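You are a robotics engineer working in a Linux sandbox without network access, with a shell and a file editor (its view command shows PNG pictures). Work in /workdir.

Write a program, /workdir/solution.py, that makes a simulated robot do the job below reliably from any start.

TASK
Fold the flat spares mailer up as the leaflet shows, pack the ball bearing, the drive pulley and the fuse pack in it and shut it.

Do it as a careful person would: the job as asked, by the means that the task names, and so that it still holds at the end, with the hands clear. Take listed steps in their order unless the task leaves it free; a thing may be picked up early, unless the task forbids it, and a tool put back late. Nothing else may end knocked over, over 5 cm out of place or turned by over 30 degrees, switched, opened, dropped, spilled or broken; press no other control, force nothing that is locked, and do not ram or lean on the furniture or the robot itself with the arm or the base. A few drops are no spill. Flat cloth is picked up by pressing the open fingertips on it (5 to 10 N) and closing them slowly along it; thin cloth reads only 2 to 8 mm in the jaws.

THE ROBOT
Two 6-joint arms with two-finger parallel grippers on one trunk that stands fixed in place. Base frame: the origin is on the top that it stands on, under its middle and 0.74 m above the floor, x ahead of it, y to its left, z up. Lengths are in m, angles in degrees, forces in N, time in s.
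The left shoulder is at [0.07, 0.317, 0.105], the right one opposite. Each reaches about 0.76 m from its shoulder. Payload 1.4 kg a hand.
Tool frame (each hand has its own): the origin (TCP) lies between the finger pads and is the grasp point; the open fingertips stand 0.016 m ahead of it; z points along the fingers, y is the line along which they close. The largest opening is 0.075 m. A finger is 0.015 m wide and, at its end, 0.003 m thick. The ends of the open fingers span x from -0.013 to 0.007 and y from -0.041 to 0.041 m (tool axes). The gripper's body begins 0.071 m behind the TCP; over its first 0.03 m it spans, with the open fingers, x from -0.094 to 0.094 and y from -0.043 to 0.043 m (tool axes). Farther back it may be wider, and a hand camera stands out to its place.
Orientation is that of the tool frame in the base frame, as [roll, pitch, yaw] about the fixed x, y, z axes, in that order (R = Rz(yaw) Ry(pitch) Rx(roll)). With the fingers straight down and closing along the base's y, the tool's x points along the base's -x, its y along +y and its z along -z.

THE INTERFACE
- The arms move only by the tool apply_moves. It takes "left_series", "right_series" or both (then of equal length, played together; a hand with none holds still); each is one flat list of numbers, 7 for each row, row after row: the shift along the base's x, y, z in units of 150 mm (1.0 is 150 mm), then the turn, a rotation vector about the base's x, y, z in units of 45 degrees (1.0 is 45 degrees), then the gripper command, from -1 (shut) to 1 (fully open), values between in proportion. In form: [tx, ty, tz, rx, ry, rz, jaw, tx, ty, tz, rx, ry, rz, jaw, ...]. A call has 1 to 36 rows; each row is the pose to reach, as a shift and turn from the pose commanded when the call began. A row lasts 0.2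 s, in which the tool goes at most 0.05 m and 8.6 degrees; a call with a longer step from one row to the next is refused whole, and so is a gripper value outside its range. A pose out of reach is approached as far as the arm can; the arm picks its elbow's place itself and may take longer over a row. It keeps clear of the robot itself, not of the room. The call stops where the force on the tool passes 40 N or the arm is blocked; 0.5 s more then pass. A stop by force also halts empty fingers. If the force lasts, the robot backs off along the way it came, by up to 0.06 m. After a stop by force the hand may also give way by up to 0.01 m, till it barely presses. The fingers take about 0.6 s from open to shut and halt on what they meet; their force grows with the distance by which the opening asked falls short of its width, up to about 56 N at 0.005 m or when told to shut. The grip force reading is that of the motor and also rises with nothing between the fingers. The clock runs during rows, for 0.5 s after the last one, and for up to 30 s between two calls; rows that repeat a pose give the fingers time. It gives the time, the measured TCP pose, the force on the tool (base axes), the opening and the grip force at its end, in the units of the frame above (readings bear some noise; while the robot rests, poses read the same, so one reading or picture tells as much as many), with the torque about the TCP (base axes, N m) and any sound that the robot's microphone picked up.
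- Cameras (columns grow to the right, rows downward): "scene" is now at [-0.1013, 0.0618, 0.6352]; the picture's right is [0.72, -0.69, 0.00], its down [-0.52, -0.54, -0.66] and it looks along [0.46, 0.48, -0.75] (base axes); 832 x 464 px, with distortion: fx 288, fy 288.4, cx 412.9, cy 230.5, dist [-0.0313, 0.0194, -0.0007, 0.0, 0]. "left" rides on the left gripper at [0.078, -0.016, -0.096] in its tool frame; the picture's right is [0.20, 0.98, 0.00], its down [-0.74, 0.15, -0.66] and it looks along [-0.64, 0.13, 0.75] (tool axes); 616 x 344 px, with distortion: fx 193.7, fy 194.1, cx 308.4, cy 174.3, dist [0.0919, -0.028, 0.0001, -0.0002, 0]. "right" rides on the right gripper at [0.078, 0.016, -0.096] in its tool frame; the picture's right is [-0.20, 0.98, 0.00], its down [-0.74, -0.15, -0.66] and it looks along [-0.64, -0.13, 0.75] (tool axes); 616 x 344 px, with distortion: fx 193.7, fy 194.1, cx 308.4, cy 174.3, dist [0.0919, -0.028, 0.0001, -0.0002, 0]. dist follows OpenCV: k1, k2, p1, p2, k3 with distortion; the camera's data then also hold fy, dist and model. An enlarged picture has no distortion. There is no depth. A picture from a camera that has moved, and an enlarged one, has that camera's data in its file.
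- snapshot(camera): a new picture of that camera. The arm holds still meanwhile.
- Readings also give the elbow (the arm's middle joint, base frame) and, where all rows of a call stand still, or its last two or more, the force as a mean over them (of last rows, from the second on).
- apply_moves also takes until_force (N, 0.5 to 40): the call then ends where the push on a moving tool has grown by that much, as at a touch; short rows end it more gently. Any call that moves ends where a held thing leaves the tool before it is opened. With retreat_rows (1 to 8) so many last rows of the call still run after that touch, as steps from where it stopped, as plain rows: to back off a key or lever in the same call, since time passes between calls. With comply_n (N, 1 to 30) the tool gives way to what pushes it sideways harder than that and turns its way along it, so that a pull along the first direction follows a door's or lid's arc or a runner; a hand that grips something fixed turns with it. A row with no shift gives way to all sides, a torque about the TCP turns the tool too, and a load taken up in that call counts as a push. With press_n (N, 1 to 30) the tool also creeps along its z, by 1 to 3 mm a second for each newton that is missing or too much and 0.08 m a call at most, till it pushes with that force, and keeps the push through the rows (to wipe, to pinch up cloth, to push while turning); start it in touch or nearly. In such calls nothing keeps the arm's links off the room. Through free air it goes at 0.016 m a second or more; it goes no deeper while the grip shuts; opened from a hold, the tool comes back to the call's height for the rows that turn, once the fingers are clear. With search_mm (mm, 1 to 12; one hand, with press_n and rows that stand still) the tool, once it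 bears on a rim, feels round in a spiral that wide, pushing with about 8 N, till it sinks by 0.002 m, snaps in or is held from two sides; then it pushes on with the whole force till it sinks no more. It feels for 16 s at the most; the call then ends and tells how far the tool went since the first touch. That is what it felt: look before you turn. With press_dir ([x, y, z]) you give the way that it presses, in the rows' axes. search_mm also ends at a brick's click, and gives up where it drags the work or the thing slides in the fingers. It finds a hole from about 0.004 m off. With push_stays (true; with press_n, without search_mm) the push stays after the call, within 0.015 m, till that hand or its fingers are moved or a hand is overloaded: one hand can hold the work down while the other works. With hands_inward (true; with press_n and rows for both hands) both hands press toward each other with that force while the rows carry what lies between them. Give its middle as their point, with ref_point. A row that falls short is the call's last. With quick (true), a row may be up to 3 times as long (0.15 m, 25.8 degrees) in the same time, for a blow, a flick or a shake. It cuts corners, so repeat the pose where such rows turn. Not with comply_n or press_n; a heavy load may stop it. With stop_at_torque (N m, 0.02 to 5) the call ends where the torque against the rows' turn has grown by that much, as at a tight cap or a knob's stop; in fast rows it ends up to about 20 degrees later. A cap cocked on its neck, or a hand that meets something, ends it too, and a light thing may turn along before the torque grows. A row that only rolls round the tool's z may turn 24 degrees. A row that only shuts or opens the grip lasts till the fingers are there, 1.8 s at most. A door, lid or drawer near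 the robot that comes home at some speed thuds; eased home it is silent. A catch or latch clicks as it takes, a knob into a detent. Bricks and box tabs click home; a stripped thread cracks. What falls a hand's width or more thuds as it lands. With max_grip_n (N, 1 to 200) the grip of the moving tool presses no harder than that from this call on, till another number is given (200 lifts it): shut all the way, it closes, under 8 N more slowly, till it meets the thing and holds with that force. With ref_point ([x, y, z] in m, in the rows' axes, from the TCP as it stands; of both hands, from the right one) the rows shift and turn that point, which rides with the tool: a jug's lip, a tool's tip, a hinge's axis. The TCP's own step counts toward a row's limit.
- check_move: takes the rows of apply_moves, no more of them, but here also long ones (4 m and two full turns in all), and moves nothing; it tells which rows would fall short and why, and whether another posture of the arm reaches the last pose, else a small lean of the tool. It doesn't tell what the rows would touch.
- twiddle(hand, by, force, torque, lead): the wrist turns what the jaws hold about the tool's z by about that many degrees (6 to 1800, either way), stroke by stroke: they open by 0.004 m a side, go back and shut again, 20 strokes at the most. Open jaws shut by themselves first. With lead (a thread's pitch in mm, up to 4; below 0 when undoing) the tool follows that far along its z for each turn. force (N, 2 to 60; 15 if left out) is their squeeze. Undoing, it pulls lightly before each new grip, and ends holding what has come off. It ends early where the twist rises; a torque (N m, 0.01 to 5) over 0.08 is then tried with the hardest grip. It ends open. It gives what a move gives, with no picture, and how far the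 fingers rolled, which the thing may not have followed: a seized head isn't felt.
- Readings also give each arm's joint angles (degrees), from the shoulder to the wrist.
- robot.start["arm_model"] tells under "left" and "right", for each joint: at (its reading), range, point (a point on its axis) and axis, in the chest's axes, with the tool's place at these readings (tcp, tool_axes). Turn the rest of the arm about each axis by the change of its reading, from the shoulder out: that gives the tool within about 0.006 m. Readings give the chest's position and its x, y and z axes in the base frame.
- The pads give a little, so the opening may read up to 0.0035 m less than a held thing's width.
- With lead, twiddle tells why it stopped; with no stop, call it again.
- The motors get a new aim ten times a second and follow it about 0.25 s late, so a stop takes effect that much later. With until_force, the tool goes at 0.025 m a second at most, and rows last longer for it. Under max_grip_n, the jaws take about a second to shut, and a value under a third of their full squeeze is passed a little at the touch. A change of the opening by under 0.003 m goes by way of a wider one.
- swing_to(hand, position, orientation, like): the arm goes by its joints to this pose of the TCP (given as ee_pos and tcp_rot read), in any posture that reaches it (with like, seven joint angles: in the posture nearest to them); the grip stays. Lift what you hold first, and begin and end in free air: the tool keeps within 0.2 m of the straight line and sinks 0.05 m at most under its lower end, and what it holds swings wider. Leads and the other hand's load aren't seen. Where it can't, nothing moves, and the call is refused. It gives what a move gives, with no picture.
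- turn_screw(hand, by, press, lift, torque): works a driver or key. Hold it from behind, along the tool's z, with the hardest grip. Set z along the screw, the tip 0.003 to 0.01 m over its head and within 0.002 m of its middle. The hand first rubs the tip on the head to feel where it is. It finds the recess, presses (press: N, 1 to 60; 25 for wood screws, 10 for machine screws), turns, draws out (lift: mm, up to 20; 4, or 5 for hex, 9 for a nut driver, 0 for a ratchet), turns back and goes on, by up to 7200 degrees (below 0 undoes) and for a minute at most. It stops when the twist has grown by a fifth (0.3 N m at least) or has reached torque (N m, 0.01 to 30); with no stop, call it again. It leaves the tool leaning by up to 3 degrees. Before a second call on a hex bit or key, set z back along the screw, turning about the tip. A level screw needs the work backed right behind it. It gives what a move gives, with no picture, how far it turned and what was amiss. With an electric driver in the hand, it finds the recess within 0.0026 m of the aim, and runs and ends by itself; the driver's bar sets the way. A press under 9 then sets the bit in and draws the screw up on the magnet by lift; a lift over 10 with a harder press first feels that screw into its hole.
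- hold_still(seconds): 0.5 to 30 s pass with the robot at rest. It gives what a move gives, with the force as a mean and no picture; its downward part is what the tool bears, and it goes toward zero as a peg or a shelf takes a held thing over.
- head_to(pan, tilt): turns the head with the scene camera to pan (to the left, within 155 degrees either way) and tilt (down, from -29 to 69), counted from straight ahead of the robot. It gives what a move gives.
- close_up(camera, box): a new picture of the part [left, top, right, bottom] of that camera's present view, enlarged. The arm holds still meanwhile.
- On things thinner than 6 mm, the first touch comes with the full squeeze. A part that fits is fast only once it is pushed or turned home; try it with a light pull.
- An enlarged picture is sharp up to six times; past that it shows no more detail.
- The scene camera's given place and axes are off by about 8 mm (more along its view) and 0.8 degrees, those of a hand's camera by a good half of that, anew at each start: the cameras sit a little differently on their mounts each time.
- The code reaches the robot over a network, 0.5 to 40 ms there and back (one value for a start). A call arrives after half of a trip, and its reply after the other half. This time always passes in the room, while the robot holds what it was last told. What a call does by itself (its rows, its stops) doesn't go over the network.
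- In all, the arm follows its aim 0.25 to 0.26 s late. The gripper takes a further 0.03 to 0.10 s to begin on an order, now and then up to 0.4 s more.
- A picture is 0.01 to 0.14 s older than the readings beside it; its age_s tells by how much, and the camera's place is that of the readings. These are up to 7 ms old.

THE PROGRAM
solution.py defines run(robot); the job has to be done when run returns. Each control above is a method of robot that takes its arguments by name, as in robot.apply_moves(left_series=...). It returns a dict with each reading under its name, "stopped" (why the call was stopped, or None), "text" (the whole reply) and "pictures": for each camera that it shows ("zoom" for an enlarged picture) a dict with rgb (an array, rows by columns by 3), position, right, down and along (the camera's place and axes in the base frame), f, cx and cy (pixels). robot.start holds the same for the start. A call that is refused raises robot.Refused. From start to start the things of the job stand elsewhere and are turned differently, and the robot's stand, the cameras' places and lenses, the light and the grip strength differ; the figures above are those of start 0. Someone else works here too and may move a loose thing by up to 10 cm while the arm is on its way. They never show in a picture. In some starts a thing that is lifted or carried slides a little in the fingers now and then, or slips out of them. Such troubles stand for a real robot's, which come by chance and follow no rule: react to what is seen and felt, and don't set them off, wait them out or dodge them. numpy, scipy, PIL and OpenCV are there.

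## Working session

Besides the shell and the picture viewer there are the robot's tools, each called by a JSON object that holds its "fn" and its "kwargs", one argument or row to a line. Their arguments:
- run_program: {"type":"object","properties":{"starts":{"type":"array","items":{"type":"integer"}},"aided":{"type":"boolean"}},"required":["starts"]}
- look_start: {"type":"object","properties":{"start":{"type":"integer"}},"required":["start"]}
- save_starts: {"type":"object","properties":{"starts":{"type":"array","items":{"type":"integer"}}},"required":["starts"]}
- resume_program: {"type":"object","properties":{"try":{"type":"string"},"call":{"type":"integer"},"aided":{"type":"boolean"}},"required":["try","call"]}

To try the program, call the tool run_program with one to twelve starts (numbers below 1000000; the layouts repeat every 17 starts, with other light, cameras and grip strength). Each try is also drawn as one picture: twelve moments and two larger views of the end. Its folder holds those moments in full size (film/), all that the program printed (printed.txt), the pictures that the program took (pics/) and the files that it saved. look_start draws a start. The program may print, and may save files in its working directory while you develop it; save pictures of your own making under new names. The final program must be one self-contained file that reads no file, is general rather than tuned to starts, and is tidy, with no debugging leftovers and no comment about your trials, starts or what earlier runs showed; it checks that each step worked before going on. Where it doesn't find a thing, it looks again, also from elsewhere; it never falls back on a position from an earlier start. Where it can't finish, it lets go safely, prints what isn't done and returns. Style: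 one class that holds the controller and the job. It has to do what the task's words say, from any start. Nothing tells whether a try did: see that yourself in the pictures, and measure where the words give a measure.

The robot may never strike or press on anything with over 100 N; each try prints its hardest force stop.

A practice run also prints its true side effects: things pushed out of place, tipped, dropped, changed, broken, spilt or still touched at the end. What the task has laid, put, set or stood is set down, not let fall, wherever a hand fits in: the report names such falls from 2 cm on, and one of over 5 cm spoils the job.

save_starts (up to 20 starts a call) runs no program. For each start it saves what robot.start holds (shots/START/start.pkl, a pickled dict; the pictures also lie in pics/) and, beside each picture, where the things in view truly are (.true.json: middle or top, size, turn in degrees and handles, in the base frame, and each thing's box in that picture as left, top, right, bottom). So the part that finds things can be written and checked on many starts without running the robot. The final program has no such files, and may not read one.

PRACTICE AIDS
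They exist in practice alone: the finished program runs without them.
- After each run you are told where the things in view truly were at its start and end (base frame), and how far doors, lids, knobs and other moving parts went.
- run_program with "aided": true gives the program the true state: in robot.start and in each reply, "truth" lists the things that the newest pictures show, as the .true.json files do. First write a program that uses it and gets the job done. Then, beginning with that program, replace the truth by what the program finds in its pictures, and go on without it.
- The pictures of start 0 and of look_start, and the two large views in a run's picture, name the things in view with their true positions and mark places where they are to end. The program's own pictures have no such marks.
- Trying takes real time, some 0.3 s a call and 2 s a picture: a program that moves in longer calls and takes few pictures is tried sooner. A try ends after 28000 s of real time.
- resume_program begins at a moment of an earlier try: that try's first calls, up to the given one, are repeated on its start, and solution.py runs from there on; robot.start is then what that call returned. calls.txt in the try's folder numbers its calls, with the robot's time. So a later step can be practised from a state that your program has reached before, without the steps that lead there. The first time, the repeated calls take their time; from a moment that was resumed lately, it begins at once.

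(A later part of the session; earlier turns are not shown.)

```bash
cd /workdir && cat src/a_head.py src/b_ctrl.py
```

```text
"""Folds the spares mailer, packs the three parts and shuts it.

Lengths are in mm, angles in degrees, forces in N. The box frame has its origin
on the bench under the middle of the base panel, x to the mailer's right and
y toward the lid. A hand's pose is that of the point between its fingertips.
"""
import re
from itertools import zip_longest

import cv2
import numpy as np
from scipy.ndimage import map_coordinates
from scipy.optimize import least_squares
from scipy.spatial.transform import Rotation


def vec(*values):
    return np.array(values, float)


HANDS = ('left', 'right')
SIDE = {'left': -1, 'right': 1}
OTHER = {'left': 'right', 'right': 'left'}
ARM_BASE = {'left': vec(60, 300, 105), 'right': vec(60, -300, 105)}
JOINT_MIN = vec(-148, -88, 2, -88, -88, -118)
JOINT_MAX = vec(148, 118, 175, 88, 88, 118)
JOINT_STIFFNESS = vec(80, 80, 80, 10, 10, 10) * 1e3      # N mm / rad
# How far a joint lags behind its command, going down and going up.
JOINT_LAG = np.array([(-0.42, -0.92, -1.06, -0.83, -0.8, -0.83), (0.36, 0.83, 0.74, 0.63, 0.85, 0.65)])
JOINT_PLAY = vec(0.21, 0.03, 0.02, 0.07, 0.12, 0.05)
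LINK_FLEX = 0.08                                        # give beyond the motors, as a share of theirs
FLANGE_TO_TOOL = np.array([[0, 0, 1.], [0, 1, 0], [-1, 0, 0]])
WRIST_TO_TIP = vec(182.3, 0, -44)
LINKS = [(2, (20, 0, 0)), (1, (0, 0, 264)), (1, (245, 0, 60)), (1, (74, 0, 0)), (2, (0, 0, 0)), (0, WRIST_TO_TIP)]
HAND_WEIGHT, HAND_CENTRE = vec(0, 0, -10), vec(-44, 0, -110)
TCP_TO_TIP = vec(0, 0, 16)
OPEN = 75.0
# Spread of an arm's errors: joint zeros, base shift and tilt, camera shift and tilt.
ERROR_SPREAD = vec(2, 2, 2, 4, 3, 3, 12, 12, 12, 1, 1, 1, 4, 4, 4, .5, .5, .5)

CARD = 3.2
HALF_OUTLINE = [(33, -168.4), (34.6, -171.2), (66, -171.2), (67.6, -168.4), (86.2, -168.4),
                (86.2, -124.7), (128, -124.7), (138.1, -105.5), (138.1, -66), (139.7, -66),
                (139.7, 66), (138.1, 66), (138.1, 100.3), (128, 119.6), (95.3, 119.6),
                (94.5, 123.9), (103, 129.3), (112, 140.5), (127.2, 166.3), (127.2, 222.3),
                (87.8, 237.7), (87.5, 245.2), (82.4, 245.2), (70.5, 285)]
OUTLINE = np.array([(x, y, CARD) for x, y in HALF_OUTLINE]
                   + [(-x, y, CARD) for x, y in HALF_OUTLINE[::-1]])
CUTOUTS = [np.array([(side * x, y, CARD) for x, y in ((x0, y0), (x0, y1), (x1, y1), (x1, y0))][::side])
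           for x0, x1, y0, y1 in ((32, 69, -65.2, -60.9), (93.2, 95.3, -117, -69), (91.6, 95.3, 69, 117))
           for side in (1, -1)]
# Each panel's parent, a point on its crease in the flat blank, and the heading from crease to panel.
CREASES = {'front': ('base', 0, -69.1, -90), 'top': ('front', 0, -117.2, -90), 'inner': ('top', 0, -123.9, -90),
           'back': ('base', 0, 69.1, 90), 'lid': ('back', 0, 117.2, 90), 'flap': ('lid', 0, 245.2, 90),
           'left side': ('base', -91.5, 0, 180), 'right side': ('base', 91.5, 0, 0),
           'left wing': ('lid', -87, 180, 180), 'right wing': ('lid', 87, 180, 0),
           'left front ear': ('left side', -117, -65.7, -90), 'right front ear': ('right side', 117, -65.7, -90),
           'left back ear': ('left side', -117, 65.7, 90), 'right back ear': ('right side', 117, 65.7, 90)}
# Panel outlines, anticlockwise: the right halves of those in the middle, and those on the right.
MIDDLE_PANELS = {'base': [(91.5, -69.1), (91.5, 69.1)], 'front': [(93.2, -117.2), (93.2, -69.1)],
                 'top': [(89.1, -123.9), (89.1, -117.2)], 'inner': [*HALF_OUTLINE[:5], (86.2, -123.9)],
                 'back': [(91.6, 69.1), (91.6, 117.2)], 'lid': [(87.5, 117.2), (87.5, 245.2)],
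                 'flap': [(82.4, 245.2), (70.5, 285)]}
RIGHT_PANELS = {'side': [(91.5, -66), (139.7, -66), (139.7, 66), (91.5, 66)],
                'wing': [(87.5, 122.8), *HALF_OUTLINE[15:21]],
                'front ear': [(95.3, -124.7), (128, -124.7), (138.1, -105.5), (138.1, -66), (95.3, -66)],
                'back ear': [(95.3, 66), (138.1, 66), (138.1, 100.3), (128, 119.6), (95.3, 119.6)]}
PANELS = {**{name: half + [(-x, y) for x, y in half[::-1]] for name, half in MIDDLE_PANELS.items()},
          **{f'{hand} {name}': [(side * x, y) for x, y in corners[::side]]
             for name, corners in RIGHT_PANELS.items() for hand, side in SIDE.items()}}
BLANK_MIDDLE = vec(0, 57, 0)
WORK_SPOT = vec(265, 40, -90)       # x, y, yaw: both hands reach it and the head sees into the box
HEAD_POSE = dict(pan=10.0, tilt=58.0)
# x, y, z in the box frame, then turn, lean and heading of the lean
CALIBRATION_POSES = [(120, 0, 70, 50, 15, 60), (100, -50, 70, -15, 10, 60), (120, -20, 80, 0, 35, 90),
                     (150, 50, 70, 25, 50, 90), (140, 60, 120, 60, 40, 80), (130, 110, 100, 90, 20, 45),
                     (120, 170, 90, 120, 25, 70), (120, 50, 50, 125, 15, 80)]


class Failed(Exception):
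    """A step of the job could not be done."""


# ---------------------------------------------------------------- geometry

def norm(v):
    return np.linalg.norm(v, axis=-1)


def unit(v):
    return v / (norm(v)[..., None] + 1e-12)


def wrap(angle):
    return (angle + 180) % 360 - 180


def heading(v):
    return np.degrees(np.arctan2(v[1], v[0]))


def rot(x=0.0, y=0.0, z=0.0):
    """Rotation matrix of a rotation vector."""
    return cv2.Rodrigues(np.radians(vec(x, y, z)))[0]


def rotvec(matrix):
    return np.degrees(Rotation.from_matrix(matrix[:3, :3]).as_rotvec())


def frame(origin=(0, 0, 0), axes=np.eye(3)):
    pose = np.eye(4)
    pose[:3, :3], pose[:3, 3] = axes, origin
    return pose


def nudge(six):
    return frame(six[:3], rot(*six[3:6]))


def flat_frame(place):
    return frame((place[0], place[1], 0), rot(z=place[2]))


def apply(pose, points):
    return np.asarray(points, float) @ pose[:3, :3].T + pose[:3, 3]


def between(a, b):
    """The nudge that takes pose a to pose b."""
    step = np.linalg.inv(a) @ b
    return np.append(step[:3, 3], rotvec(step))


def pointing(turn=0.0, lean=0.0, toward=0.0):
    """Tool axes: fingers down and turned about the vertical, then leant to point toward a heading."""
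    return rot(z=toward) @ rot(y=-lean) @ rot(z=turn - toward) @ np.diag([-1.0, 1, -1])


def folding(panel, angles):
    """Takes a panel's points from the flat blank to where they are with the creases at these angles."""
    if panel == 'base':
        return np.eye(4)
    parent, x, y, outward = CREASES[panel]
    pivot, axis = vec(x, y, CARD / 2), rot(z=outward) @ (0, -1, 0)
    return folding(parent, angles) @ frame(pivot, rot(*angles[panel] * axis)) @ frame(-pivot)


def along_polygon(corners, step):
    """Points spread along a closed polygon, with the polygon's direction at each."""
    points, directions = [], []
    for a, b in zip(corners, np.roll(corners, -1, 0)):
        count = int(norm(b - a) / step)
        points += [a + (b - a) * (i + 0.5) / count for i in range(count)]
        directions += [unit(b - a)] * count
    return np.array(points), np.array(directions)


def arm_chain(hand, q):
    """A point on each joint's axis, the axes, and the nominal fingertip pose at joint angles q."""
    point, axes, pivots, spindles = ARM_BASE[hand], np.eye(3), [], []
    for angle, (spindle, link) in zip(q - (0, 0, 90, 0, 0, 0), LINKS):
        pivots.append(point)
        spindles.append(axes[:, spindle])
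        axes = axes @ rot(*angle * np.eye(3)[spindle])
        point = point + axes @ link
    return np.array(pivots), np.array(spindles), frame(point, axes @ FLANGE_TO_TOOL)


def forward(hand, q):
    return arm_chain(hand, q)[2]


def inverse(hand, pose):
    """Nominal joint angles of a fingertip pose; out of reach, the elbow comes out below its range."""
    axes = pose[:3, :3] @ FLANGE_TO_TOOL.T
    wrist = pose[:3, 3] - axes @ WRIST_TO_TIP - ARM_BASE[hand]
    m = rot(z=-heading(wrist)) @ axes
    pitch = np.arctan2(-m[2, 0], m[0, 0])
    out, up = norm(wrist[:2]) - 20 - 74 * np.cos(pitch), wrist[2] + 74 * np.sin(pitch)
    a, b, d = 264, np.hypot(245, 60), np.hypot(out, up)
    shoulder = np.arctan2(out, up) - np.arccos(np.clip((a * a + d * d - b * b) / (2 * a * d), -1, 1))
    elbow = np.pi - np.arccos(np.clip((a * a + b * b - d * d) / (2 * a * b), -1, 1)) + np.arctan2(60, 245)
    if d > a + b - 3:
        elbow = 0.0
    return np.append(heading(wrist), np.degrees([
        shoulder, elbow, pitch - shoulder - elbow + np.pi / 2,
        np.arcsin(np.clip(m[1, 0], -1, 1)), np.arctan2(-m[1, 2], m[1, 1])]))


def joint_margin(q):
    return min((q - JOINT_MIN).min(), (JOINT_MAX - q).min())


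def levers(hand, q, at):
    """How the tool point `at` moves for a radian of each joint."""
    pivots, spindles, pose = arm_chain(hand, q)
    return np.cross(spindles, apply(pose, at) - pivots)


def deflection(hand, q, force, at):
    """How far the motors give under a force at the tool point `at`."""
    return np.degrees(levers(hand, q, at) @ force / JOINT_STIFFNESS)


def sag(hand, q):
    """How far the links bend, unseen by the motors, under the hand's weight."""
    return LINK_FLEX * deflection(hand, q, HAND_WEIGHT, HAND_CENTRE)


def base_shift(hand, errors):
    return frame(ARM_BASE[hand]) @ nudge(errors[6:12]) @ frame(-ARM_BASE[hand])


def arm_pose(hand, q, errors, play=0.0):
    """Fingertip pose of an arm with these errors; `play` tells which way each motor bears."""
    return base_shift(hand, errors) @ forward(hand, q + errors[:6] + sag(hand, q) - JOINT_PLAY * play)


# ---------------------------------------------------------------- pictures

def project(view, points, pose=None):
    """Pixels of points in a view; those behind the camera land far outside the picture."""
    local = apply(np.linalg.inv(view['pose'] if pose is None else pose), points)
    xy = local[..., :2] / np.maximum(local[..., 2:], 1e-3)
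    r2 = np.minimum((xy ** 2).sum(-1, keepdims=True), 3.2)
    return view['centre'] + view['focal'] * xy * (1 + view['dist'][0] * r2 + view['dist'][1] * r2 ** 2)


def in_picture(view, pixels, border=4):
    return ((pixels > border) & (pixels < vec(*view['rgb'].shape[1::-1]) - 1 - border)).all(-1)


def sample(image, pixels):
    return map_coordinates(image, [pixels[..., 1], pixels[..., 0]], order=1, mode='nearest')


def edge_normals(view, points, directions, pose=None):
    """Pixels of edge points and their normals, outward for an anticlockwise outline seen from above."""
    pixels = project(view, points, pose)
    tangents = unit(project(view, points + directions, pose) - pixels)
    return pixels, tangents[:, ::-1] * (-1, 1)


def steepest_drop(image, pixels, normals, reach):
    """Where the image falls most along each normal, and by how much."""
    offsets = np.arange(-reach - 2, reach + 2.01, 0.25)
    values = sample(image, pixels[:, None] + offsets[:, None] * normals[:, None])
    drops = values[:, :-8] - values[:, 8:]
    return pixels + offsets[4:-4][drops.argmax(1), None] * normals, drops.max(1)


def fit_outline(view, camera_in_box, spread, reaches):
    """Fits the flat blank's outline over the unknowns of camera_in_box(unknowns).

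    Gives the unknowns, their covariance and the number of outline points that match.
    """
    points, directions = map(np.vstack, zip(*[along_polygon(cut, 4) for cut in [OUTLINE, *CUTOUTS]]))
    brown = cv2.GaussianBlur(view['rgb'][..., 0] - view['rgb'][..., 2], (0, 0), 0.8)
    grey = view['rgb'].mean(-1)
    x = np.zeros(len(spread))
    for reach in reaches:
        pixels, normals = edge_normals(view, points, directions, camera_in_box(x))
        edges, drops = steepest_drop(brown, pixels, normals, reach)
        good = (drops > 12) & in_picture(view, pixels)
        good &= sample(grey, edges + 5 * normals) > 0.5 * sample(grey, edges - 4 * normals)
        spacing = norm(project(view, points + directions, camera_in_box(x)) - pixels)
        normals *= np.sqrt(spacing.clip(0, 1))[:, None]

        def misfit(x):
            gaps = (project(view, points[good], camera_in_box(x)) - edges[good]) * normals[good]
            return np.append(gaps.sum(1), 0.3 * x / spread)

        fit = least_squares(misfit, x, loss='cauchy', f_scale=reach / 6, x_scale=spread, max_nfev=15)
        x = fit.x
    covariance = np.linalg.inv(3 * fit.jac.T @ fit.jac + np.diag(spread ** -2.0))
    return x, covariance, int((abs(fit.fun[:-len(x)]) < 0.8).sum())


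MAP_STEP = 4.0
MAP_GRID = np.stack(np.meshgrid(np.arange(-200, 760, MAP_STEP), np.arange(-860, 860, MAP_STEP)), -1)


def to_map(points):
    return np.round((np.asarray(points)[..., :2] - MAP_GRID[0, 0]) / MAP_STEP).astype(np.int32)


def plan_view(view, grid, height):
    """The picture laid onto a level grid of points, black where it doesn't reach."""
    pixels = project(view, np.dstack([grid, np.full(grid.shape[:2], height)])).astype(np.float32)
    return cv2.remap(view['rgb'], pixels.clip(-9, 9999), None, cv2.INTER_LINEAR)


def search_blank(view):
    """Rough place of the flat blank: where its outline best parts brown from not brown."""
    plan = plan_view(view, MAP_GRID, CARD)
    seen = plan.sum(-1) > 0
    brown = np.log((plan[..., :2].min(-1) + 20) / (plan[..., 2] + 20))
    brown = np.where(seen, brown - np.percentile(brown[seen], 25), 0.1).clip(0, 0.35).astype(np.float32)
    best = (-np.inf, None)
    for yaw in range(-180, 180, 4):
        corners = ((OUTLINE - BLANK_MIDDLE) @ rot(z=yaw).T)[:, :2] / MAP_STEP + 70
        shape = cv2.fillPoly(np.zeros((141, 141), np.float32), [np.round(corners).astype(np.int32)], 1)
        score = cv2.filter2D(brown, -1, 1.03 * shape - cv2.GaussianBlur(shape, (0, 0), 3),
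                             borderType=cv2.BORDER_REPLICATE)
        if score.max() > best[0]:
            middle = MAP_GRID.reshape(-1, 2)[score.argmax()]
            best = (score.max(), vec(*(middle - (rot(z=yaw) @ BLANK_MIDDLE)[:2]), yaw))
    return best[1]


def find_fingertips(view, mount, opening):
    """Tool points and pixels of the two fingertips' corners in a hand camera's picture."""
    light = cv2.GaussianBlur(view['rgb'].max(-1), (0, 0), 0.7)
    found = []
    for side in (-1, 1):
        corner = vec(5, side * (opening / 2 + 1), 0)
        tip, root = project(view, [corner, corner + (-6, 6 * side, -42)], mount)
        way, length = unit(tip - root), norm(tip - root)
        across = way[::-1] * (-1, 1)
        u, v = np.meshgrid(np.linspace(-0.5, 0.5, 201) * length, np.linspace(0, 1.5, 301) * length)
        pixels = root + u[..., None] * across + v[..., None] * way
        patch = sample(light, pixels)
        dark, bright = np.percentile(patch[:60], 15), np.median(patch[200:])
        _, labels = cv2.connectedComponents((patch < (dark + bright) / 2).astype(np.uint8))
        if bright < 1.6 * dark or not labels[0].any():
            continue
        rows, columns = np.nonzero(labels == np.bincount(labels[0])[1:].argmax() + 1)
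        end = rows > rows.max() - 8
        if 100 < rows.max() < 295 and np.ptp(columns[end]) < 30:
            found.append((corner, pixels[rows.max(), int(round(columns[end].mean()))]))
< truncated lines 332-347 >
...r hand in HANDS}
        self.command, self.aim, self.way, self.force, self.mount = {}, {}, {}, {}, {}
        self.adopt_reading()
        self.head_error = np.zeros(6)
        self.overview = None
        self.carrying = False
        self.place = None
        self.angles = dict.fromkeys(CREASES, 0.0)

    # ------------------------------------------------------------ arms

    def call(self, control, **arguments):
        reply = getattr(self.robot, control)(**arguments)
        if 'left_ee_pos' in reply:
            self.reading = reply
        return reply

    def read_pose(self, hand):
        """Fingertip pose as the motors tell it."""
        axes = Rotation.from_euler('xyz', self.reading[hand + '_tcp_rot'], degrees=True).as_matrix()
        return frame(1e3 * vec(*self.reading[hand + '_ee_pos']) + axes @ TCP_TO_TIP, axes)

    def joints(self, hand):
        return inverse(hand, self.read_pose(hand))

    def opening(self, hand):
        return 1e3 * self.reading[hand + '_opening']

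    def play(self, hand):
        return np.tanh(5 * (self.command[hand] - self.joints(hand)))

    def adopt_reading(self):
        """Takes the arms' present posture as their command, as the robot does at a stop."""
        for hand in HANDS:
            self.command[hand] = self.aim[hand] = self.joints(hand)
            self.way[hand], self.force[hand] = np.zeros(6), np.zeros(3)
        self.adrift = set(HANDS)

    def tip(self, hand):
        """Where the hand's working point is."""
        q = self.joints(hand) - LINK_FLEX * self.bend(hand)
        return apply(arm_pose(hand, q, self.errors[hand], self.play(hand)), self.point[hand])

    def bend(self, hand):
        return deflection(hand, self.aim[hand], self.force[hand], self.point[hand])

    def target(self, hand):
        """Pose that the hand's working point is meant to have."""
        return arm_pose(hand, self.aim[hand], self.errors[hand]) @ frame(self.point[hand])

    def solve(self, hand, position, axes, point=(0, 0, 0)):
        """Joint readings at which a point of the tool truly has this pose."""
        errors = self.errors[hand]
        q = inverse(hand, np.linalg.inv(base_shift(hand, errors)) @ frame(position - axes @ point, axes))
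        return q - errors[:6] - sag(hand, q - errors[:6])

    def leg(self, hand, to=None, axes=None, jaw=None, force=None, point=None, speed=60, swing=False, rows=1):
        """One leg of a path: the rows it needs, and its joints, jaw and force at a share of the way.

        `point` is the tool point that goes to `to` and pushes with `force`; it stays in use afterwards.
        A swing goes by the joints, without dipping, and eases in and out; other legs are straight.
        """
        if point is not None:
            self.point[hand] = vec(*point)
        start, q0, jaw0, force0 = self.target(hand), self.aim[hand], self.jaw[hand], self.force[hand]
        to = start[:3, 3] if to is None else to
        axes = start[:3, :3] if axes is None else axes
        jaw = jaw0 if jaw is None else jaw
        force = force0 if force is None else vec(*force)
        shift, turn = to - start[:3, 3], rotvec(axes @ start[:3, :3].T)
        q1 = self.solve(hand, to, axes, self.point[hand])
        if joint_margin(q1) < min(0, joint_margin(q0)):
            raise Failed(f'the {hand} hand cannot reach {np.round(to)}')
        need = [rows, abs(jaw - jaw0) / 25, norm((force - force0) * (1, 1, 0.4)) / 2.5]
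        if swing:
            need += [1 + norm(shift) / 30, 1 + norm(turn) / 5.3, 1 + abs(q1 - q0).max() / 6]
        else:
            need += [norm(shift) / (0.2 * speed), norm(turn) / 6]

        def at(share):
            if swing:
                eased = share ** 2 * (3 - 2 * share)
                pose = arm_pose(hand, q0 + (q1 - q0) * eased, self.errors[hand]) @ frame(self.point[hand])
                dip = max(0, start[2, 3] + eased * shift[2] - pose[2, 3])
                for rise in np.linspace(dip, 0, 9):
                    q = self.solve(hand, pose[:3, 3] + (0, 0, rise), pose[:3, :3], self.point[hand])
                    if joint_margin(q) > 0:
                        break
            else:
                q = self.solve(hand, start[:3, 3] + share * shift, rot(*share * turn) @ start[:3, :3],
                               self.point[hand])
            return q, jaw0 + share * (jaw - jaw0), force0 + share * (force - force0)

        return int(np.ceil(max(need))), at

    def lead(self, hand):
        """Joint command that brings the soft, rubbing joints to their aim with the wanted push."""
        way, (below, above) = self.way[hand], self.lag[hand] + self.trim[hand]
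        friction = (above + below) / 2 + way * ((above - below) / 2 + JOINT_PLAY)
        return self.aim[hand] + friction + (1 + LINK_FLEX) * self.bend(hand)

    def move(self, **paths):
        """Moves the hands along their paths (a leg, or a list of legs), leg by leg together."""
        paths = {hand: [path] if isinstance(path, dict) else path for hand, path in paths.items()}
        rows = {hand: [] for hand in paths}
        for legs in zip_longest(*paths.values(), fillvalue={}):
            plans = {hand: self.leg(hand, **leg) for hand, leg in zip(paths, legs)}
            count = max(need for need, _ in plans.values())
            for hand, (_, at) in plans.items():
                for i in range(count):
                    q, self.jaw[hand], self.force[hand] = at((i + 1) / count)
                    self.way[hand] = (self.way[hand] + (q - self.aim[hand]) / 0.12).clip(-1, 1)
                    self.trim[hand] *= np.exp(-abs(q - self.aim[hand]).max() / 12)
                    self.aim[hand] = q
                    rows[hand].append((self.lead(hand), self.jaw[hand]))
        self.send(rows)

    def go(self, hand, *path, **leg):
        self.move(**{hand: list(path) or leg})

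    def send(self, rows):
        """Plays rows of joint commands and jaw openings, splitting those that are too long."""
        def tcp(hand, q):
            return forward(hand, q.clip(JOINT_MIN + 0.2, JOINT_MAX - 0.2)) @ frame(-TCP_TO_TIP)

        fine, last = [], {hand: self.command[hand] for hand in rows}
        for row in zip(*rows.values()):
            steps = [between(tcp(hand, last[hand]), tcp(hand, q)) for hand, (q, _) in zip(rows, row)]
            parts = 1 + int(max(max(norm(step[:3]) / 48, norm(step[3:]) / 8.3) for step in steps))
            fine += [{hand: (last[hand] + (q - last[hand]) * (i + 1) / parts, jaw)
                      for hand, (q, jaw) in zip(rows, row)} for i in range(parts)]
            last = {hand: q for hand, (q, _) in zip(rows, row)}
        while fine:
            series, batch = {}, fine[:36]
            for hand in batch[0]:
                origin, numbers = tcp(hand, self.command[hand]), []
                for row in batch:
                    self.command[hand], jaw = row[hand]
                    pose = tcp(hand, self.command[hand])
                    numbers += [*(pose - origin)[:3, 3] / 150, *rotvec(pose[:3, :3] @ origin[:3, :3].T) / 45,
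                                np.clip(2 * jaw / OPEN - 1, -1, 1)]
                series[hand + '_series'] = [float(number) for number in numbers]
            reply = self.call('apply_moves', **series)
            gave_way = re.search(r'row (\d+).*held thing left', reply['stopped'] or '')
            if gave_way and not self.carrying:
                # Card that yields between the fingers ends a call too: take up the rows again.
                standing = {hand: (self.command[hand], self.jaw[hand]) for hand in HANDS}
                self.command, self.adrift = {hand: self.joints(hand) for hand in HANDS}, set(HANDS)
                return self.send({hand: [row.get(hand, standing[hand]) for row in fine[int(gave_way[1]) - 1:]]
                                  for hand in HANDS})
            if reply['stopped'] or 'out of reach' in reply['text']:
                self.adopt_reading()
                raise Failed(reply['stopped'] or 'a hand fell short of its path')
            fine = fine[36:]

    def settle(self, *hands, within=0.8):
        """Trims hands in free air onto their aim, learning how far each joint lags."""
        for _ in range(3):
            rows = {}
            for hand in hands:
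                q = self.joints(hand)
                miss = self.aim[hand] + JOINT_PLAY * self.way[hand] - q
                for joint in np.nonzero(abs(self.way[hand]) == 1)[0]:
                    side = int(self.way[hand][joint] > 0)
                    self.lag[hand][side, joint] += 0.15 * np.clip(miss[joint], -0.5, 0.5)
                    self.trim[hand][side, joint] += 0.85 * np.clip(miss[joint], -0.5, 0.5)
                if norm(self.tip(hand) - self.target(hand)[:3, 3]) > within:
                    self.way[hand] = np.where(abs(miss) > 0.1, np.sign(miss), self.way[hand])
                    rows[hand] = [(self.lead(hand), self.jaw[hand])] * 2
            if not rows:
                return
            self.send(rows)

    def follow(self, hand, path, most=10.0, within=4.0):
        """Pushes along a path, adding up to `most` newtons where the hand lags. False if it is blocked."""
        extra = np.zeros(3)
        for leg in path:
            for _ in range(5):
                self.go(hand, {**leg, 'force': leg.get('force', 0) + extra})
                miss = leg['to'] - self.tip(hand)
                self.track(hand, miss, extra)  # DEV
                arms = levers(hand, self.aim[hand], self.point[hand])
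                extra += 0.7 * np.linalg.solve(arms.T / JOINT_STIFFNESS @ arms + 0.5 * np.eye(3), miss)
                extra *= min(1, most / norm(extra))
                if norm(miss) < within:
                    break
            if norm(miss) > 2.5 * within:
                return False
        return True

    def lift(self, hand, height):
        """Legs that end a hand's push and raise it to this height at least."""
        x, y, z = self.target(hand)[:3, 3]
        return [dict(force=(0, 0, 0)), dict(to=vec(x, y, max(z, height)), speed=120)]

    def rest(self, *hands):
        """Lifts the hands and takes them out of the head camera's way."""
        for hand in sorted(hands or HANDS, key=lambda hand: -self.target(hand)[2, 3]):
            self.go(hand, *self.lift(hand, 70),
                    dict(to=ARM_BASE[hand] + (185, 0, 0), axes=pointing(), point=(0, 0, 0), swing=True))
            if hand in self.adrift:
                self.anchor(hand)

    def anchor(self, hand):
        """Rows count from the robot's own command; an absolute move makes that known again."""
        tcp = forward(hand, self.command[hand]) @ frame(-TCP_TO_TIP)
        self.call('swing_to', hand=hand, position=(tcp[:3, 3] / 1e3).tolist(),
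                  orientation=Rotation.from_matrix(tcp[:3, :3]).as_euler('xyz', degrees=True).tolist())
        self.adrift.discard(hand)

    # ------------------------------------------------------------ cameras

    def look(self, camera, box=None):
        """A new picture, with the camera's pose as well as it is known."""
        if box is None:
            picture = self.call('snapshot', camera=camera)['pictures'][camera]
        else:
            picture = self.call('close_up', camera=camera, box=[int(edge) for edge in box])['pictures']['zoom']
        axes = Rotation.from_matrix(np.array([picture[key] for key in ('right', 'down', 'along')]).T)
        told = frame(1e3 * vec(*picture['position']), axes.as_matrix())
        if camera == 'scene':
            pose = told @ nudge(self.head_error)
        else:
            self.mount[camera] = np.linalg.inv(self.read_pose(camera)) @ told
            pose = self.camera_pose(camera, self.joints(camera), self.play(camera), self.errors[camera])
        return dict(rgb=np.asarray(picture['rgb'], np.float32), told=told, pose=pose,
                    focal=vec(picture['f'], picture.get('fy', picture['f'])),
                    centre=vec(picture['cx'], picture['cy']), dist=picture.get('dist', (0, 0)))

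    def camera_pose(self, hand, q, play, errors):
        return arm_pose(hand, q, errors, play) @ self.mount[hand] @ nudge(errors[12:18])

    def look_at(self, points):
        """An enlarged picture of these points from the head."""
        pixels = project(self.overview, points)
        size = vec(*self.overview['rgb'].shape[1::-1])
        half = size / 2 * np.clip(((np.ptp(pixels, axis=0) + 24) / size).max(), 1 / 6, 0.99)
        middle = np.clip((pixels.min(0) + pixels.max(0)) / 2, half, size - 1 - half)
        return self.look('scene', [*(middle - half), *(middle + half)])

    def locate_blank(self):
        """Finds the flat blank from the head, and the head camera's error with it."""
        self.overview = self.look('scene')
        rough = search_blank(self.overview)
        view = self.look_at(apply(flat_frame(rough), OUTLINE))
        x, _, matches = fit_outline(
            view, lambda x: np.linalg.inv(flat_frame(rough + x[6:])) @ view['told'] @ nudge(x),
            vec(6, 6, 10, 0.6, 0.6, 0.6, 30, 30, 6), (24, 16, 10, 6, 4, 3))
        if matches < 100:
            return False
        self.head_error, self.place = x[:6], rough + x[6:]
        self.overview['pose'] = self.overview['told'] @ nudge(self.head_error)
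        return True

    def sight_blank(self, hand):
        """Measures the hand camera's pose on the flat blank and refits the arm's errors."""
        view = self.look(hand)
        if self.opening(hand) > 70:
            self.fingertips[hand] += [({**view, 'rgb': None}, *tip)
                                      for tip in find_fingertips(view, self.mount[hand], self.opening(hand))]
        guess = np.linalg.inv(flat_frame(self.place)) @ view['pose']
        fits = [fit_outline(view, lambda x: guess @ nudge(x), vec(20, 20, 20, 6, 6, 6), reaches)
                for reaches in ((36, 24, 16, 10, 6, 4, 3), (10, 6, 4, 3))]
        x, covariance, matches = max(fits, key=lambda fit: fit[2])
        self.note('sight', hand, x, matches)  # DEV
        if matches < 80:
            return False
        weight = np.linalg.cholesky(np.linalg.inv(covariance + np.diag(vec(0.7, 0.7, 0.7, 0.2, 0.2, 0.2) ** 2))).T
        self.sightings[hand].append((self.joints(hand), self.play(hand), view['pose'] @ nudge(x), weight))
        self.fit_arm(hand)
        return True

    def fit_arm(self, hand):
        def misfit(errors):
            mount = self.mount[hand] @ nudge(errors[12:18])
            return np.concatenate(
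                [weight @ between(seen, self.camera_pose(hand, q, play, errors))
                 for q, play, seen, weight in self.sightings[hand]]
                + [project(view, corner, mount) - pixel for view, corner, pixel in self.fingertips[hand]]
                + [errors / ERROR_SPREAD])

        self.errors[hand] = least_squares(misfit, self.errors[hand], loss='soft_l1', f_scale=2,
                                          x_scale=ERROR_SPREAD, max_nfev=12).x
```

```bash
cd /workdir && cat src/c_blank.py src/d_fold.py; cat dev/hook.py dev/x.py dev/mk.py
```

```text
    # ------------------------------------------------------------ the flat blank

    def at(self, x, y, z):
        """A point of the box frame in the base frame."""
        return apply(flat_frame(self.place), (x, y, z))

    def toward(self, x, y, z):
        return rot(z=self.place[2]) @ vec(x, y, z)

    def hold(self, hand, turn=0.0, lean=0.0, toward=90.0, tilt=0.0):
        """Tool axes against the box: headings count from the lid's side round to the other hand's.

        `tilt` then swings the fingers toward the lid.
        """
        side = SIDE[hand]
        return rot(z=self.place[2]) @ rot(x=tilt) @ rot(z=90) @ pointing(side * turn, lean, side * toward)

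    def drag_blank(self):
        """Slides and turns the blank under the fingertips to the work spot."""
        for _ in range(10):
            if not self.locate_blank():
                raise Failed('the blank is not to be seen')
            middle = apply(flat_frame(self.place), BLANK_MIDDLE)
            shift = apply(flat_frame(WORK_SPOT), BLANK_MIDDLE) - middle
            turn = wrap(WORK_SPOT[2] - self.place[2])
            self.say('drag', shift, turn)  # DEV
            if norm(shift) < 12 and abs(turn) < 4:
                return
            turn /= np.ceil(abs(turn) / 72 + 1e-6)
            tracks = self.drag_tracks(middle, shift, turn) if norm(shift) < 90 else {}
            if len(tracks) < 2:
                tracks = self.drag_tracks(middle, shift, 0)
            self.drag_along(tracks)
            self.rest()
        raise Failed('the blank would not come to the work spot')

    def drag_tracks(self, middle, shift, turn):
        """For each hand that can follow it, the track of a spot on its side of the blank."""
        centre = min((self.at(0, y, CARD) for y in range(-55, 60, 10)), key=lambda p: abs(p[0] - 270))
        tracks = {}
        for hand in HANDS:
            spot = centre + rot(z=-turn / 2) @ vec(0, -100 * SIDE[hand], 0)
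            track = [middle + share * shift + rot(z=share * turn) @ (spot - middle) for share in np.linspace(0, 1, 7)]
            axes = pointing(20 * SIDE[hand], 15, 75 * SIDE[hand])
            if all(joint_margin(self.solve(hand, p, axes)) > 8 and 140 < norm((p - ARM_BASE[hand])[:2]) < 480
                   for p in track):
                tracks[hand] = track, axes
        if not tracks:
            raise Failed('the blank is out of reach')
        return tracks

    def drag_along(self, tracks):
        self.move(**{hand: dict(to=track[0] + (0, 0, 55), axes=axes, swing=True)
                     for hand, (track, axes) in tracks.items()})
        if not all([self.sight_blank(hand) for hand in tracks]):
            return
        paths = {}
        for hand, (track, _) in tracks.items():
            pulls = [2.8 * unit(b - a) + (0, 0, -5) for a, b in zip(track, track[1:])]
            paths[hand] = [dict(to=track[0] + (0, 0, 12), jaw=0, swing=True), dict(to=track[0], speed=25),
                           dict(force=(0, 0, -5), rows=2), dict(force=pulls[0])]
            paths[hand] += [dict(to=p, force=pull) for p, pull in zip(track[1:], pulls)] + [dict(rows=2)]
        self.move(**paths)
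        for _ in range(3):
            behind = {hand: (track[-1] - self.tip(hand)) * (1, 1, 0) for hand, (track, _) in tracks.items()}
            if max(map(norm, behind.values())) < 4:
                break
            self.move(**{hand: dict(to=self.target(hand)[:3, 3] + gap.clip(-15, 15)) for hand, gap in behind.items()})
        self.move(**{hand: dict(to=self.tip(hand), force=(0, 0, -3)) for hand in tracks})

    def calibrate(self):
        """Learns both arms' errors by looking at the blank from poses like those of the work."""
        self.sightings = {hand: [] for hand in HANDS}
        for x, y, z, *hold in CALIBRATION_POSES:
            self.move(**{hand: dict(to=self.at(SIDE[hand] * x, y, z), axes=self.hold(hand, *hold), jaw=0, swing=True)
                         for hand in HANDS})
            self.settle(*HANDS, within=9)
            for hand in HANDS:
                self.sight_blank(hand)
        if min(len(self.sightings[hand]) for hand in HANDS) < 5:
            raise Failed('the hand cameras do not make out the blank')


    # ------------------------------------------------------------ folding

    def panel(self, name, angle=None):
        """Takes a panel's points from the flat blank to the base frame, with its own crease at this angle."""
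        return flat_frame(self.place) @ folding(name, self.angles if angle is None else {**self.angles, name: angle})

    def wait(self, seconds):
        self.call('hold_still', seconds=seconds)

    def hold_down(self, hand, x, y, force=22, hold=(10, 22), z=CARD, point=(0, 0, 0)):
        """Presses the mailer onto the bench at a point on the hand's own side."""
        spot = self.at(SIDE[hand] * x, y, z)
        self.go(hand, *self.lift(hand, 70),
                dict(to=vec(*spot[:2], 70), axes=self.hold(hand, *hold), jaw=0, point=point, swing=True),
                dict(to=spot + (0, 0, 12)), dict(to=spot, speed=25), dict(force=(0, 0, -force)))

    def hold_wall(self, hand, y=-15, force=10):
        """Holds the mailer down by a finger laid across the top of a side, clear of the other hand's work."""
        self.hold_down(hand, 92, y, force, hold=(0, 70), z=50, point=(0, -6 * SIDE[hand], -14))

    def pry_side(self, hand):
        """Lifts a side by the friction on its cut edge till it keeps a gap to the bench."""
        side, name = SIDE[hand], hand + ' side'
        self.hold_down(OTHER[hand], 78, 0, 21)
        self.go(hand, to=self.at(side * 147, 0, 14), axes=self.hold(hand, 0, 5), point=(0, -39 * side, 0),
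                jaw=OPEN, swing=True)
        self.settle(hand)
        self.go(hand, dict(to=self.at(side * 144, 0, -0.5), speed=20), dict(rows=2))
        self.move(**{hand: dict(to=self.at(side * 141, 0, 0), force=self.toward(-14 * side, 0, -2)),
                     OTHER[hand]: dict(force=self.toward(9 * side, 0, -21))})
        self.say('in', h=HANDS)  # DEV
        path = []
        for angle in range(0, 29, 4):
            pose = self.panel(name, angle)
            path.append(dict(to=apply(pose, (side * 141, 0, 0.5)), axes=self.hold(hand, 0, 5 - angle / 4),
                             force=pose[:3, :3] @ (-14 * side, 0, min(5, 0.4 * angle)), speed=20))
        self.go(hand, *path)
        self.say('pried', h=hand)  # DEV
        self.wait(6)
        self.say('held', h=hand)  # DEV
        self.move(**{hand: [dict(force=(0, 0, 0)), dict(to=self.at(side * 152, 0, 22))],
                     OTHER[hand]: dict(force=self.toward(2 * side, 0, -21))})

    def raise_side(self, hand):
        side, name = SIDE[hand], hand + ' side'
        self.hold_down(OTHER[hand], 35, 0, 22)
        self.say('rests')  # DEV
        self.go(hand, to=self.at(side * 152, 0, 12), axes=self.hold(hand, 0, 58), swing=True)
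        self.settle(hand)
        self.go(hand, dict(to=self.at(side * 146, 0, 1), speed=20), dict(to=self.at(side * 125, 0, 1), speed=20))
        self.say('under', h=hand)  # DEV

        def push(angle, force):
            pose = self.panel(name, angle)
            return dict(to=apply(pose, (side * 126, 0, -0.4)), force=pose[:3, 2] * force)

        self.go(hand, *[push(angle, 5 if angle < 60 else 3.5) for angle in range(15, 136, 10)])
        self.wait(10)
        self.say('over', h=hand)  # DEV
        self.go(hand, *[push(angle, 0) for angle in range(135, 50, -20)])
        self.angles[name] = 78.0
        self.rest()

    def grip_pose(self, name, angle, spot, along, thumb):
        """Leg to a grip on a panel: the tips at `spot`, the fingers along one way, their straight edges another."""
        pose = self.panel(name, angle)
        along = unit(vec(*along))
        across = unit(np.cross(along, thumb))
        return dict(to=apply(pose, spot), axes=pose[:3, :3] @ np.array([np.cross(across, along), across, along]).T)

    def fold_ear(self, hand, end, most=158, seconds=10):
        side, name = SIDE[hand], f'{hand} {"front" if end < 0 else "back"} ear'

        def grip(angle, depth=15):
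            return self.grip_pose(name, angle, (side * (138.1 - depth), end * 100, CARD / 2), (-side, 0, 0), (0, -end, 0))

        first = max(12, self.angles[name])
        self.go(hand, **grip(first, -20), jaw=50, point=(0, 0, 0), swing=True)
        self.go(hand, grip(first), dict(jaw=0, rows=5))
        self.say('pinched', h=hand)  # DEV
        self.go(hand, *[grip(angle) for angle in np.linspace(first, most, 13)[1:]])
        self.wait(seconds)
        self.say('over', h=hand)  # DEV
        self.angles[name] = 0.6 * most
        self.go(hand, *[grip(angle) for angle in np.linspace(most, self.angles[name], 7)[1:]],
                dict(jaw=20, rows=3), grip(self.angles[name], -25))

    def front_pose(self, wall, roll):
        """Takes the inner wall's points to the base frame, for the front wall's angle and the roll over it."""
        return flat_frame(self.place) @ folding('inner', dict(front=wall, top=roll / 2, inner=roll / 2))

    def slip_under(self, hand, x, y, **finger):
        """Lays a finger under a flat panel at x, y while the other hand lifts that end of the mailer."""
        side, other = SIDE[hand], OTHER[hand]

        def grip(depth):
            return self.grip_pose(other + ' side', None, (side * (depth - 139.7), 10 * np.sign(y), CARD / 2),
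                                  (side, 0, 0), (0, -1, 0))

        raised = dict(to=grip(24)['to'] + (0, 0, 34), axes=rot(*self.toward(7 * np.sign(y), 0, 0)) @ grip(24)['axes'])
        self.move(**{other: dict(**grip(-25), jaw=50, point=(0, 0, 0), swing=True),
                     hand: dict(to=self.at(side * (x + 44), y, 40), swing=True, **finger)})
        self.move(**{other: [grip(24), dict(jaw=0, rows=5), raised], hand: dict(to=self.at(side * (x + 44), y, 6))})
        self.say('lifted', h=HANDS)  # DEV
        self.go(hand, to=self.at(side * x, y, 5), speed=40)
        self.go(other, {**grip(24), 'speed': 30}, dict(jaw=25, rows=3), grip(-25))
        self.say('down', h=HANDS)  # DEV

    def raise_front(self, hand, most=72):
        """Raises the front wall on one finger, then pinches the inner wall and breaks its crease."""
        side = SIDE[hand]
        self.hold_down(OTHER[hand], 40, 18, 20, hold=(90, 35, 90, -12))

        def push(wall):
            pose = self.front_pose(wall, 12)
            return dict(to=apply(pose, (side * 64, -144, min(-1, wall / 4 - 15))), force=3 * pose[:3, 2],
                        axes=self.hold(hand, 165 - wall * 5 / 6, 52 - wall / 6))

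        def grip(wall, roll, force=0, depth=26):
            self.angles.update(front=wall, top=min(12, roll / 2))
            leg = self.grip_pose('inner', roll - self.angles['top'], (side * 60, depth - 168.4, CARD / 2),
                                 (-0.7 * side, 1, 0), (side, 0, 0))
            return dict(leg, force=-force * self.panel('front')[:3, 2])

        self.go(hand, *[push(wall) for wall in range(10, 81, 10)],
                dict(grip(85, 0), point=(0, 0, 0), jaw=10), dict(jaw=0, rows=4))
        self.say('pinched', h=hand)  # DEV
        self.go(hand, *[grip(85 - roll / 2, roll, min(5, roll / 10)) for roll in np.linspace(0, most, 6)[1:]])
        self.wait(3)
        self.say('over', h=hand)  # DEV
        self.go(hand, grip(48, most / 2), dict(jaw=25, rows=3), grip(48, most / 2, depth=-15))
        self.say('free', h=hand)  # DEV

    def roll_front(self, hand):
        """Sweeps the inner wall over the ears with the far finger and squeezes its tabs home."""
        def fingers(near, far, z, push=0, press=0):
            return dict(to=self.at(SIDE[hand] * 50, (near + far) / 2, z), jaw=far - near, speed=40,
                        axes=self.hold(hand, 90, 33), force=self.toward(0, push, -press))

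        self.go(hand, *self.lift(hand, 105), dict(fingers(-134, -130, 105), swing=True), fingers(-134, -130, 68))
        self.trace(hand, 'base', fingers(-102, -98, 80, 2), fingers(-80, -64, 78, 2, 2), fingers(-81, -44, 68, 2, 6),
                   fingers(-80, -38, 54, 0, 10), fingers(-78, -37, 42, 0, 10), fingers(-73, -37, 28, 0, 8),
                   fingers(-72, -40, 12, 0, 4), fingers(-71, -49, 10), fingers(-66, -66, 10), dict(rows=5))
        self.say('squeezed', h=hand)  # DEV

    def raise_back(self, hand):
        """Raises the back wall and the lid on a finger under the flap, then pinches the flap and folds it."""
        side = SIDE[hand]
        self.hold_down(OTHER[hand], 25, 0, 20, hold=(90, 35, 90, 9))

        def carry(wall):
            self.angles.update(back=wall, lid=6)
            pose = self.panel('flap')
            return dict(to=apply(pose, (side * 55, 270, min(-1, (wall - 84) / 6))), force=1.5 * pose[:3, 2],
                        axes=self.hold(hand, 1.17 * wall - 15, 56 + wall / 9, 75 + 0.17 * wall))

        def grip(wall, flap, out=0):
            self.angles.update(back=wall, lid=3, flap=flap)
            return self.grip_pose('flap', flap, (side * (55 + out), 270, CARD / 2), (-3.5 * side, -1, 0), (0, -1, 0))

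        self.trace(hand, 'flap', *[carry(wall) for wall in np.linspace(12, 86, 7)])
        self.go(hand, dict(grip(88, 0), point=(0, 0, 0), jaw=10, speed=40), dict(jaw=0, rows=4))
        self.say('pinched', h=hand)  # DEV
        self.wait(6)
        self.trace(hand, 'flap', *[dict(grip(np.interp(flap, (10, 50, 138), (72, 52, 36)), flap), force=(0, 0, 0))
                                   for flap in np.linspace(10, 138, 9)])
        self.wait(8)
        self.go(hand, grip(40, 120), grip(44, 100), grip(46, 82), dict(jaw=25, rows=3), grip(46, 82, 45))

    def pinch_fold(self, hand, name, spot, along, thumb, first, most, seconds):
        """Pinches a panel as grip_pose says, bends it too far, and lets go where it stays."""
        def grip(angle, out=0):
            return self.grip_pose(name, angle, vec(*spot, CARD / 2) - out * unit(vec(*along)), along, thumb)

        self.go(hand, **grip(first, 38), jaw=65, point=(0, 0, 0), swing=True)
        self.go(hand, grip(first), dict(jaw=0, rows=7), dict(rows=2))
        self.say('pinched', h=hand)  # DEV
        self.go(hand, *[grip(angle) for angle in np.linspace(first, most, 13)[1:]])
        self.wait(seconds)
        self.say('over', h=hand)  # DEV
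        self.angles[name] = 0.59 * most
        last = max(self.angles[name], first)
        self.go(hand, *[grip(angle) for angle in np.linspace(most, last, 7)[1:]], dict(jaw=30, rows=3), grip(last, 38))

    def fold_wing(self, hand, wing):
        side = SIDE[wing]
        x, y, slant, first, most = (108, 185, 0.05, 22, 119) if hand == wing else (104, 157, 0.17, 96, 150)
        self.pinch_fold(hand, wing + ' wing', (side * x, y), (-side, slant, 0), (0, -1, 0), first, most, 9)

    def push_lid(self, hand, wall, lid, reach=83, force=3.5, pull=0):
        """Leg that sets the far one of the open fingers behind the lid, `reach` from its crease.

        The near finger then stays ahead of the flap.
        """
        self.angles.update(back=wall, lid=lid)
        side, pose = SIDE[hand], self.panel('lid')
        x, gap, drag, lean = (np.interp(wall + lid, (35, 90, 120, 145), values) for values in (
            (62, 58, 52, 48), (-15, -1, -2, -3), (0, 0, -0.2, -0.4), (58, 62, 50, 35)))
        return dict(to=apply(pose, (side * x, 117.2 + reach, gap)), axes=self.hold(hand, min(90, wall + lid), lean),
                    jaw=OPEN, point=(0, -39 * side, 0), force=force * pose[:3, :3] @ (0, drag, 1) + self.toward(0, pull, 0))

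    def lid_slope(self, hand):
        """How far the lid still stands open, by the place of the finger on it."""
        _, y, z = apply(np.linalg.inv(flat_frame(self.place)), self.tip(hand))
        return heading((69.1 - y, z - 55))


import pickle,json,base64,zlib,time,traceback
np.set_printoptions(precision=1,suppress=True,linewidth=200)
W=dict;L,R_='left','right'
class Dev(MailerJob):
    def __init__(s,robot):
        s.n=0;s.T={};super().__init__(robot)
        if STATE:
            d=pickle.loads(zlib.decompress(base64.b64decode(STATE)));s.__dict__.update(d)
            if s.overview: s.overview['rgb']=np.zeros((464,832,3),np.float32)
        s.tr(robot.start)
    def tr(s,r):
        for t in r.get('truth') or []: s.T[t['name'].replace('flat spares mailer ','')]=t
        N=[t['name'][19:] for t in r.get('truth') or []]
        if 'lid' in N and 'back wall' not in N and 'back wall' in s.T:
            t=s.T['lid'];d=vec(*t['centre'])-t['pivot'];s.T['back wall']['now']=float(np.degrees(np.arctan2(d[2],d@np.cross((0,0,1),t['axis'])))%360-t['now'])
    def call(s,c,**k):
        r=super().call(c,**k);s.n+=1;s.tr(r)
        if c=='apply_moves':
            for l in r['text'].split('\n'):
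                if not l.startswith(('clock','left_','right_','chest','head','left joints','right joints','stops so far')): s.out(f'  >>{s.n} '+l[:200])
        with open('log.jsonl','a') as f: f.write(json.dumps({'n':s.n,'c':c,'r':{k:v for k,v in r.items() if k not in('pictures','text','truth')},'T':s.T,**{k:{h:list(v) for h,v in getattr(s,k).items()} for k in('aim','command','way','force')}})+'\n')
        return r
    def out(s,l):
        if not QUIET: print(l)
        with open('say.txt','a') as f: f.write(l+'\n')
    def note(s,*a):
        with open('say.txt','a') as f: f.write(f'  ({s.n}) '+' '.join(' '.join(f'{x:.1f}' if isinstance(x,float) else str(x) for x in a).split())+'\n')
    def look(s,camera,box=None):
        v=super().look(camera,box)
        cv2.imwrite(f'v{s.n:03d}.png',v['rgb'][...,::-1].astype(np.uint8))
        pickle.dump({**v,'rgb':None,'camera':camera,'state':s.state()},open(f'v{s.n:03d}.pkl','wb'));return v
    def state(s):
        d={k:v for k,v in s.__dict__.items() if k!='robot'};d['reading']={k:v for k,v in s.reading.items() if k not in('pictures','text','truth','arm_model')}
        if s.overview: d['overview']={**s.overview,'rgb':None}
        return d
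    NAMES={'front':'front wall','top':'wall top','inner':'inner wall','back':'back wall','flap':'lid flap','left wing':'left lid wing','right wing':'right lid wing'}
    def tang(s): return {k:s.T[s.NAMES.get(k,k)]['now'] for k in CREASES}
    def traw(s):
        a=s.tang();P=np.array([apply(folding(k,a),(c[1],c[2],1.6)) for k,c in CREASES.items()]);Q=1e3*np.array([s.T[s.NAMES.get(k,k)]['pivot'] for k in CREASES])
        i=[0,1,2,3,4,5,6,7];m=s.T['flat spares mailer']
        return least_squares(lambda x:(apply(flat_frame(x),P[i])-Q[i])[:,:2].ravel(),[m['centre'][0]*1e3,m['centre'][1]*1e3,m['yaw']],loss='cauchy').x
    def tie(s): s.link=flat_frame(s.place)@np.linalg.inv(flat_frame(s.traw()))
    def tplace(s):
        f=s.link@flat_frame(s.traw());return vec(f[0,3],f[1,3],heading(f[:,0]))
    def true(s): s.place=s.tplace();s.angles=s.tang()
    def trace(s,h,name,*path):
        o=''
        for l in path:
            try: s.go(h,l)
            except Failed: s.say(o);raise
            p=s.box(s.tip(h));F=rot(z=-s.place[2])@s.reading[h+"_force"];a=s.tang();q=apply(np.linalg.inv(flat_frame(s.tplace())@folding(name,a)),s.tip(h))
            o+=f'{q[0]:.0f},{q[1]:.1f},{q[2]:.1f} F{F[0]:.0f},{F[1]:.0f},{F[2]:.0f} '+'/'.join(f'{a[k]:.0f}' for k in (s.WATCH or [name]))+' ;'+str(s.n)+' '
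        s.say(o)
    WATCH=()
    def track(s,h,miss,extra):
        I=lambda v:','.join(f'{x:.0f}' for x in rot(z=-s.place[2])@v)
        o=f'{s.n}: e{I(miss)} F{I(s.force[h])} '+('/'.join(f'{s.tang()[k]:.0f}' for k in s.WATCH) if s.T else '')
        s.out(o) if s.WATCH else s.note(o)
    def box(s,p): return apply(np.linalg.inv(flat_frame(s.place)),p)
    def pic(s,m=150,y0=-150,y1=150,z=60): return s.look_at([s.at(x,y,zz) for x in(-m,m) for y in(y0,y1) for zz in(0,z)])
    def say(s,*a,h=()):
        o=f'[{s.n}] '+' '.join(f'{x:.1f}' if isinstance(x,float) else str(x) for x in a)
        for k in ([h] if isinstance(h,str) else h): o+=f' {k[0]}:{s.box(s.tip(k))} F{np.round(rot(z=-s.place[2])@s.reading[k+"_force"]).astype(int)} o{s.opening(k):.0f}'
        m=s.T.get('flat spares mailer')
        if m: o+=f' | {m["centre"][0]*1e3:.0f},{m["centre"][1]*1e3:.0f},{m["centre"][2]*1e3:.0f},{m["yaw"]:.0f},{m["tilt"]} '+' '.join(''.join(w[0] for w in k.split())+f'={t["now"]:.0f}' for k,t in sorted(s.T.items()) if 'now' in t and abs(t['now']-getattr(s,'was',{}).get(k,0))>0.7)
        s.was={k:(t['now'] if abs(t['now']-getattr(s,'was',{}).get(k,0))>0.7 else getattr(s,'was',{}).get(k,0)) for k,t in s.T.items() if 'now' in t}
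        s.out(' '.join(o.split()).replace('[ ','[').replace(' ]',']'))
        with open('states.pkl','ab') as f: pickle.dump(s.state(),f)
def run(robot):
    s=Dev(robot)
    try: main(s)
    except Failed as e: s.say('FAILED',str(e)[:150],h=HANDS if s.place is not None else ());print('FAILED',s.n,str(e)[:100])
    s.say('end t=',s.reading['clock'])


def main(s):
    s.WATCH=('back','lid','flap');R='right';s.true()
    s.hold_wall(L,-32,20);b=s.angles['back'];s.say(h=L)
    l=s.push_lid(R,b-4,0,force=0)
    s.go(R,W(l,to=l['to']+s.toward(55,0,5),swing=True),l)
    s.go(R,*[s.push_lid(R,w,(w-b)/9,force=2.3*(w-b)/(90-b)) for w in np.linspace(b,90,5)[1:]])
    s.trace(R,'lid',*[s.push_lid(R,90,a) for a in(20,30,40,46)]);s.say('e',s.lid_slope(R),h=R)
    s.go(L,W(force=(0,0,0)),W(to=s.at(-118,-20,58)));s.say(h=R)
    s.true();s.pic();s.say()
    if s.angles['lid']<45: return
    s.trace(R,'lid',s.push_lid(R,90,55,72,4),s.push_lid(R,90,60,64,4.5,1),s.push_lid(R,90,64,56,5.5,2),s.push_lid(R,90,67,50,6.5,2),s.push_lid(R,90,72,50,7,2),s.push_lid(R,90,78,50,8,1))
    s.pic();s.say('e',s.lid_slope(R),h=R)
import sys,glob,pickle,zlib,base64,os
# mk.py exp.py [run call]
s=''.join(open(f).read() for f in sorted(glob.glob('/workdir/src/[a-y]_*.py')));st=None
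if len(sys.argv)>2:
    f=open(glob.glob(f'/workdir/runs/{sys.argv[2]}*')[0]+'/states.pkl','rb')
    while f.peek(1):
        d=pickle.load(f)
        if d['n']==int(sys.argv[3]): st=base64.b64encode(zlib.compress(pickle.dumps(d))).decode()
    assert st
open('/workdir/solution.py','w').write(s+open('/workdir/dev/hook.py').read()+open(sys.argv[1]).read()+f'\nQUIET={bool(os.environ.get("Q"))}\nSTATE={st!r}\n')
```

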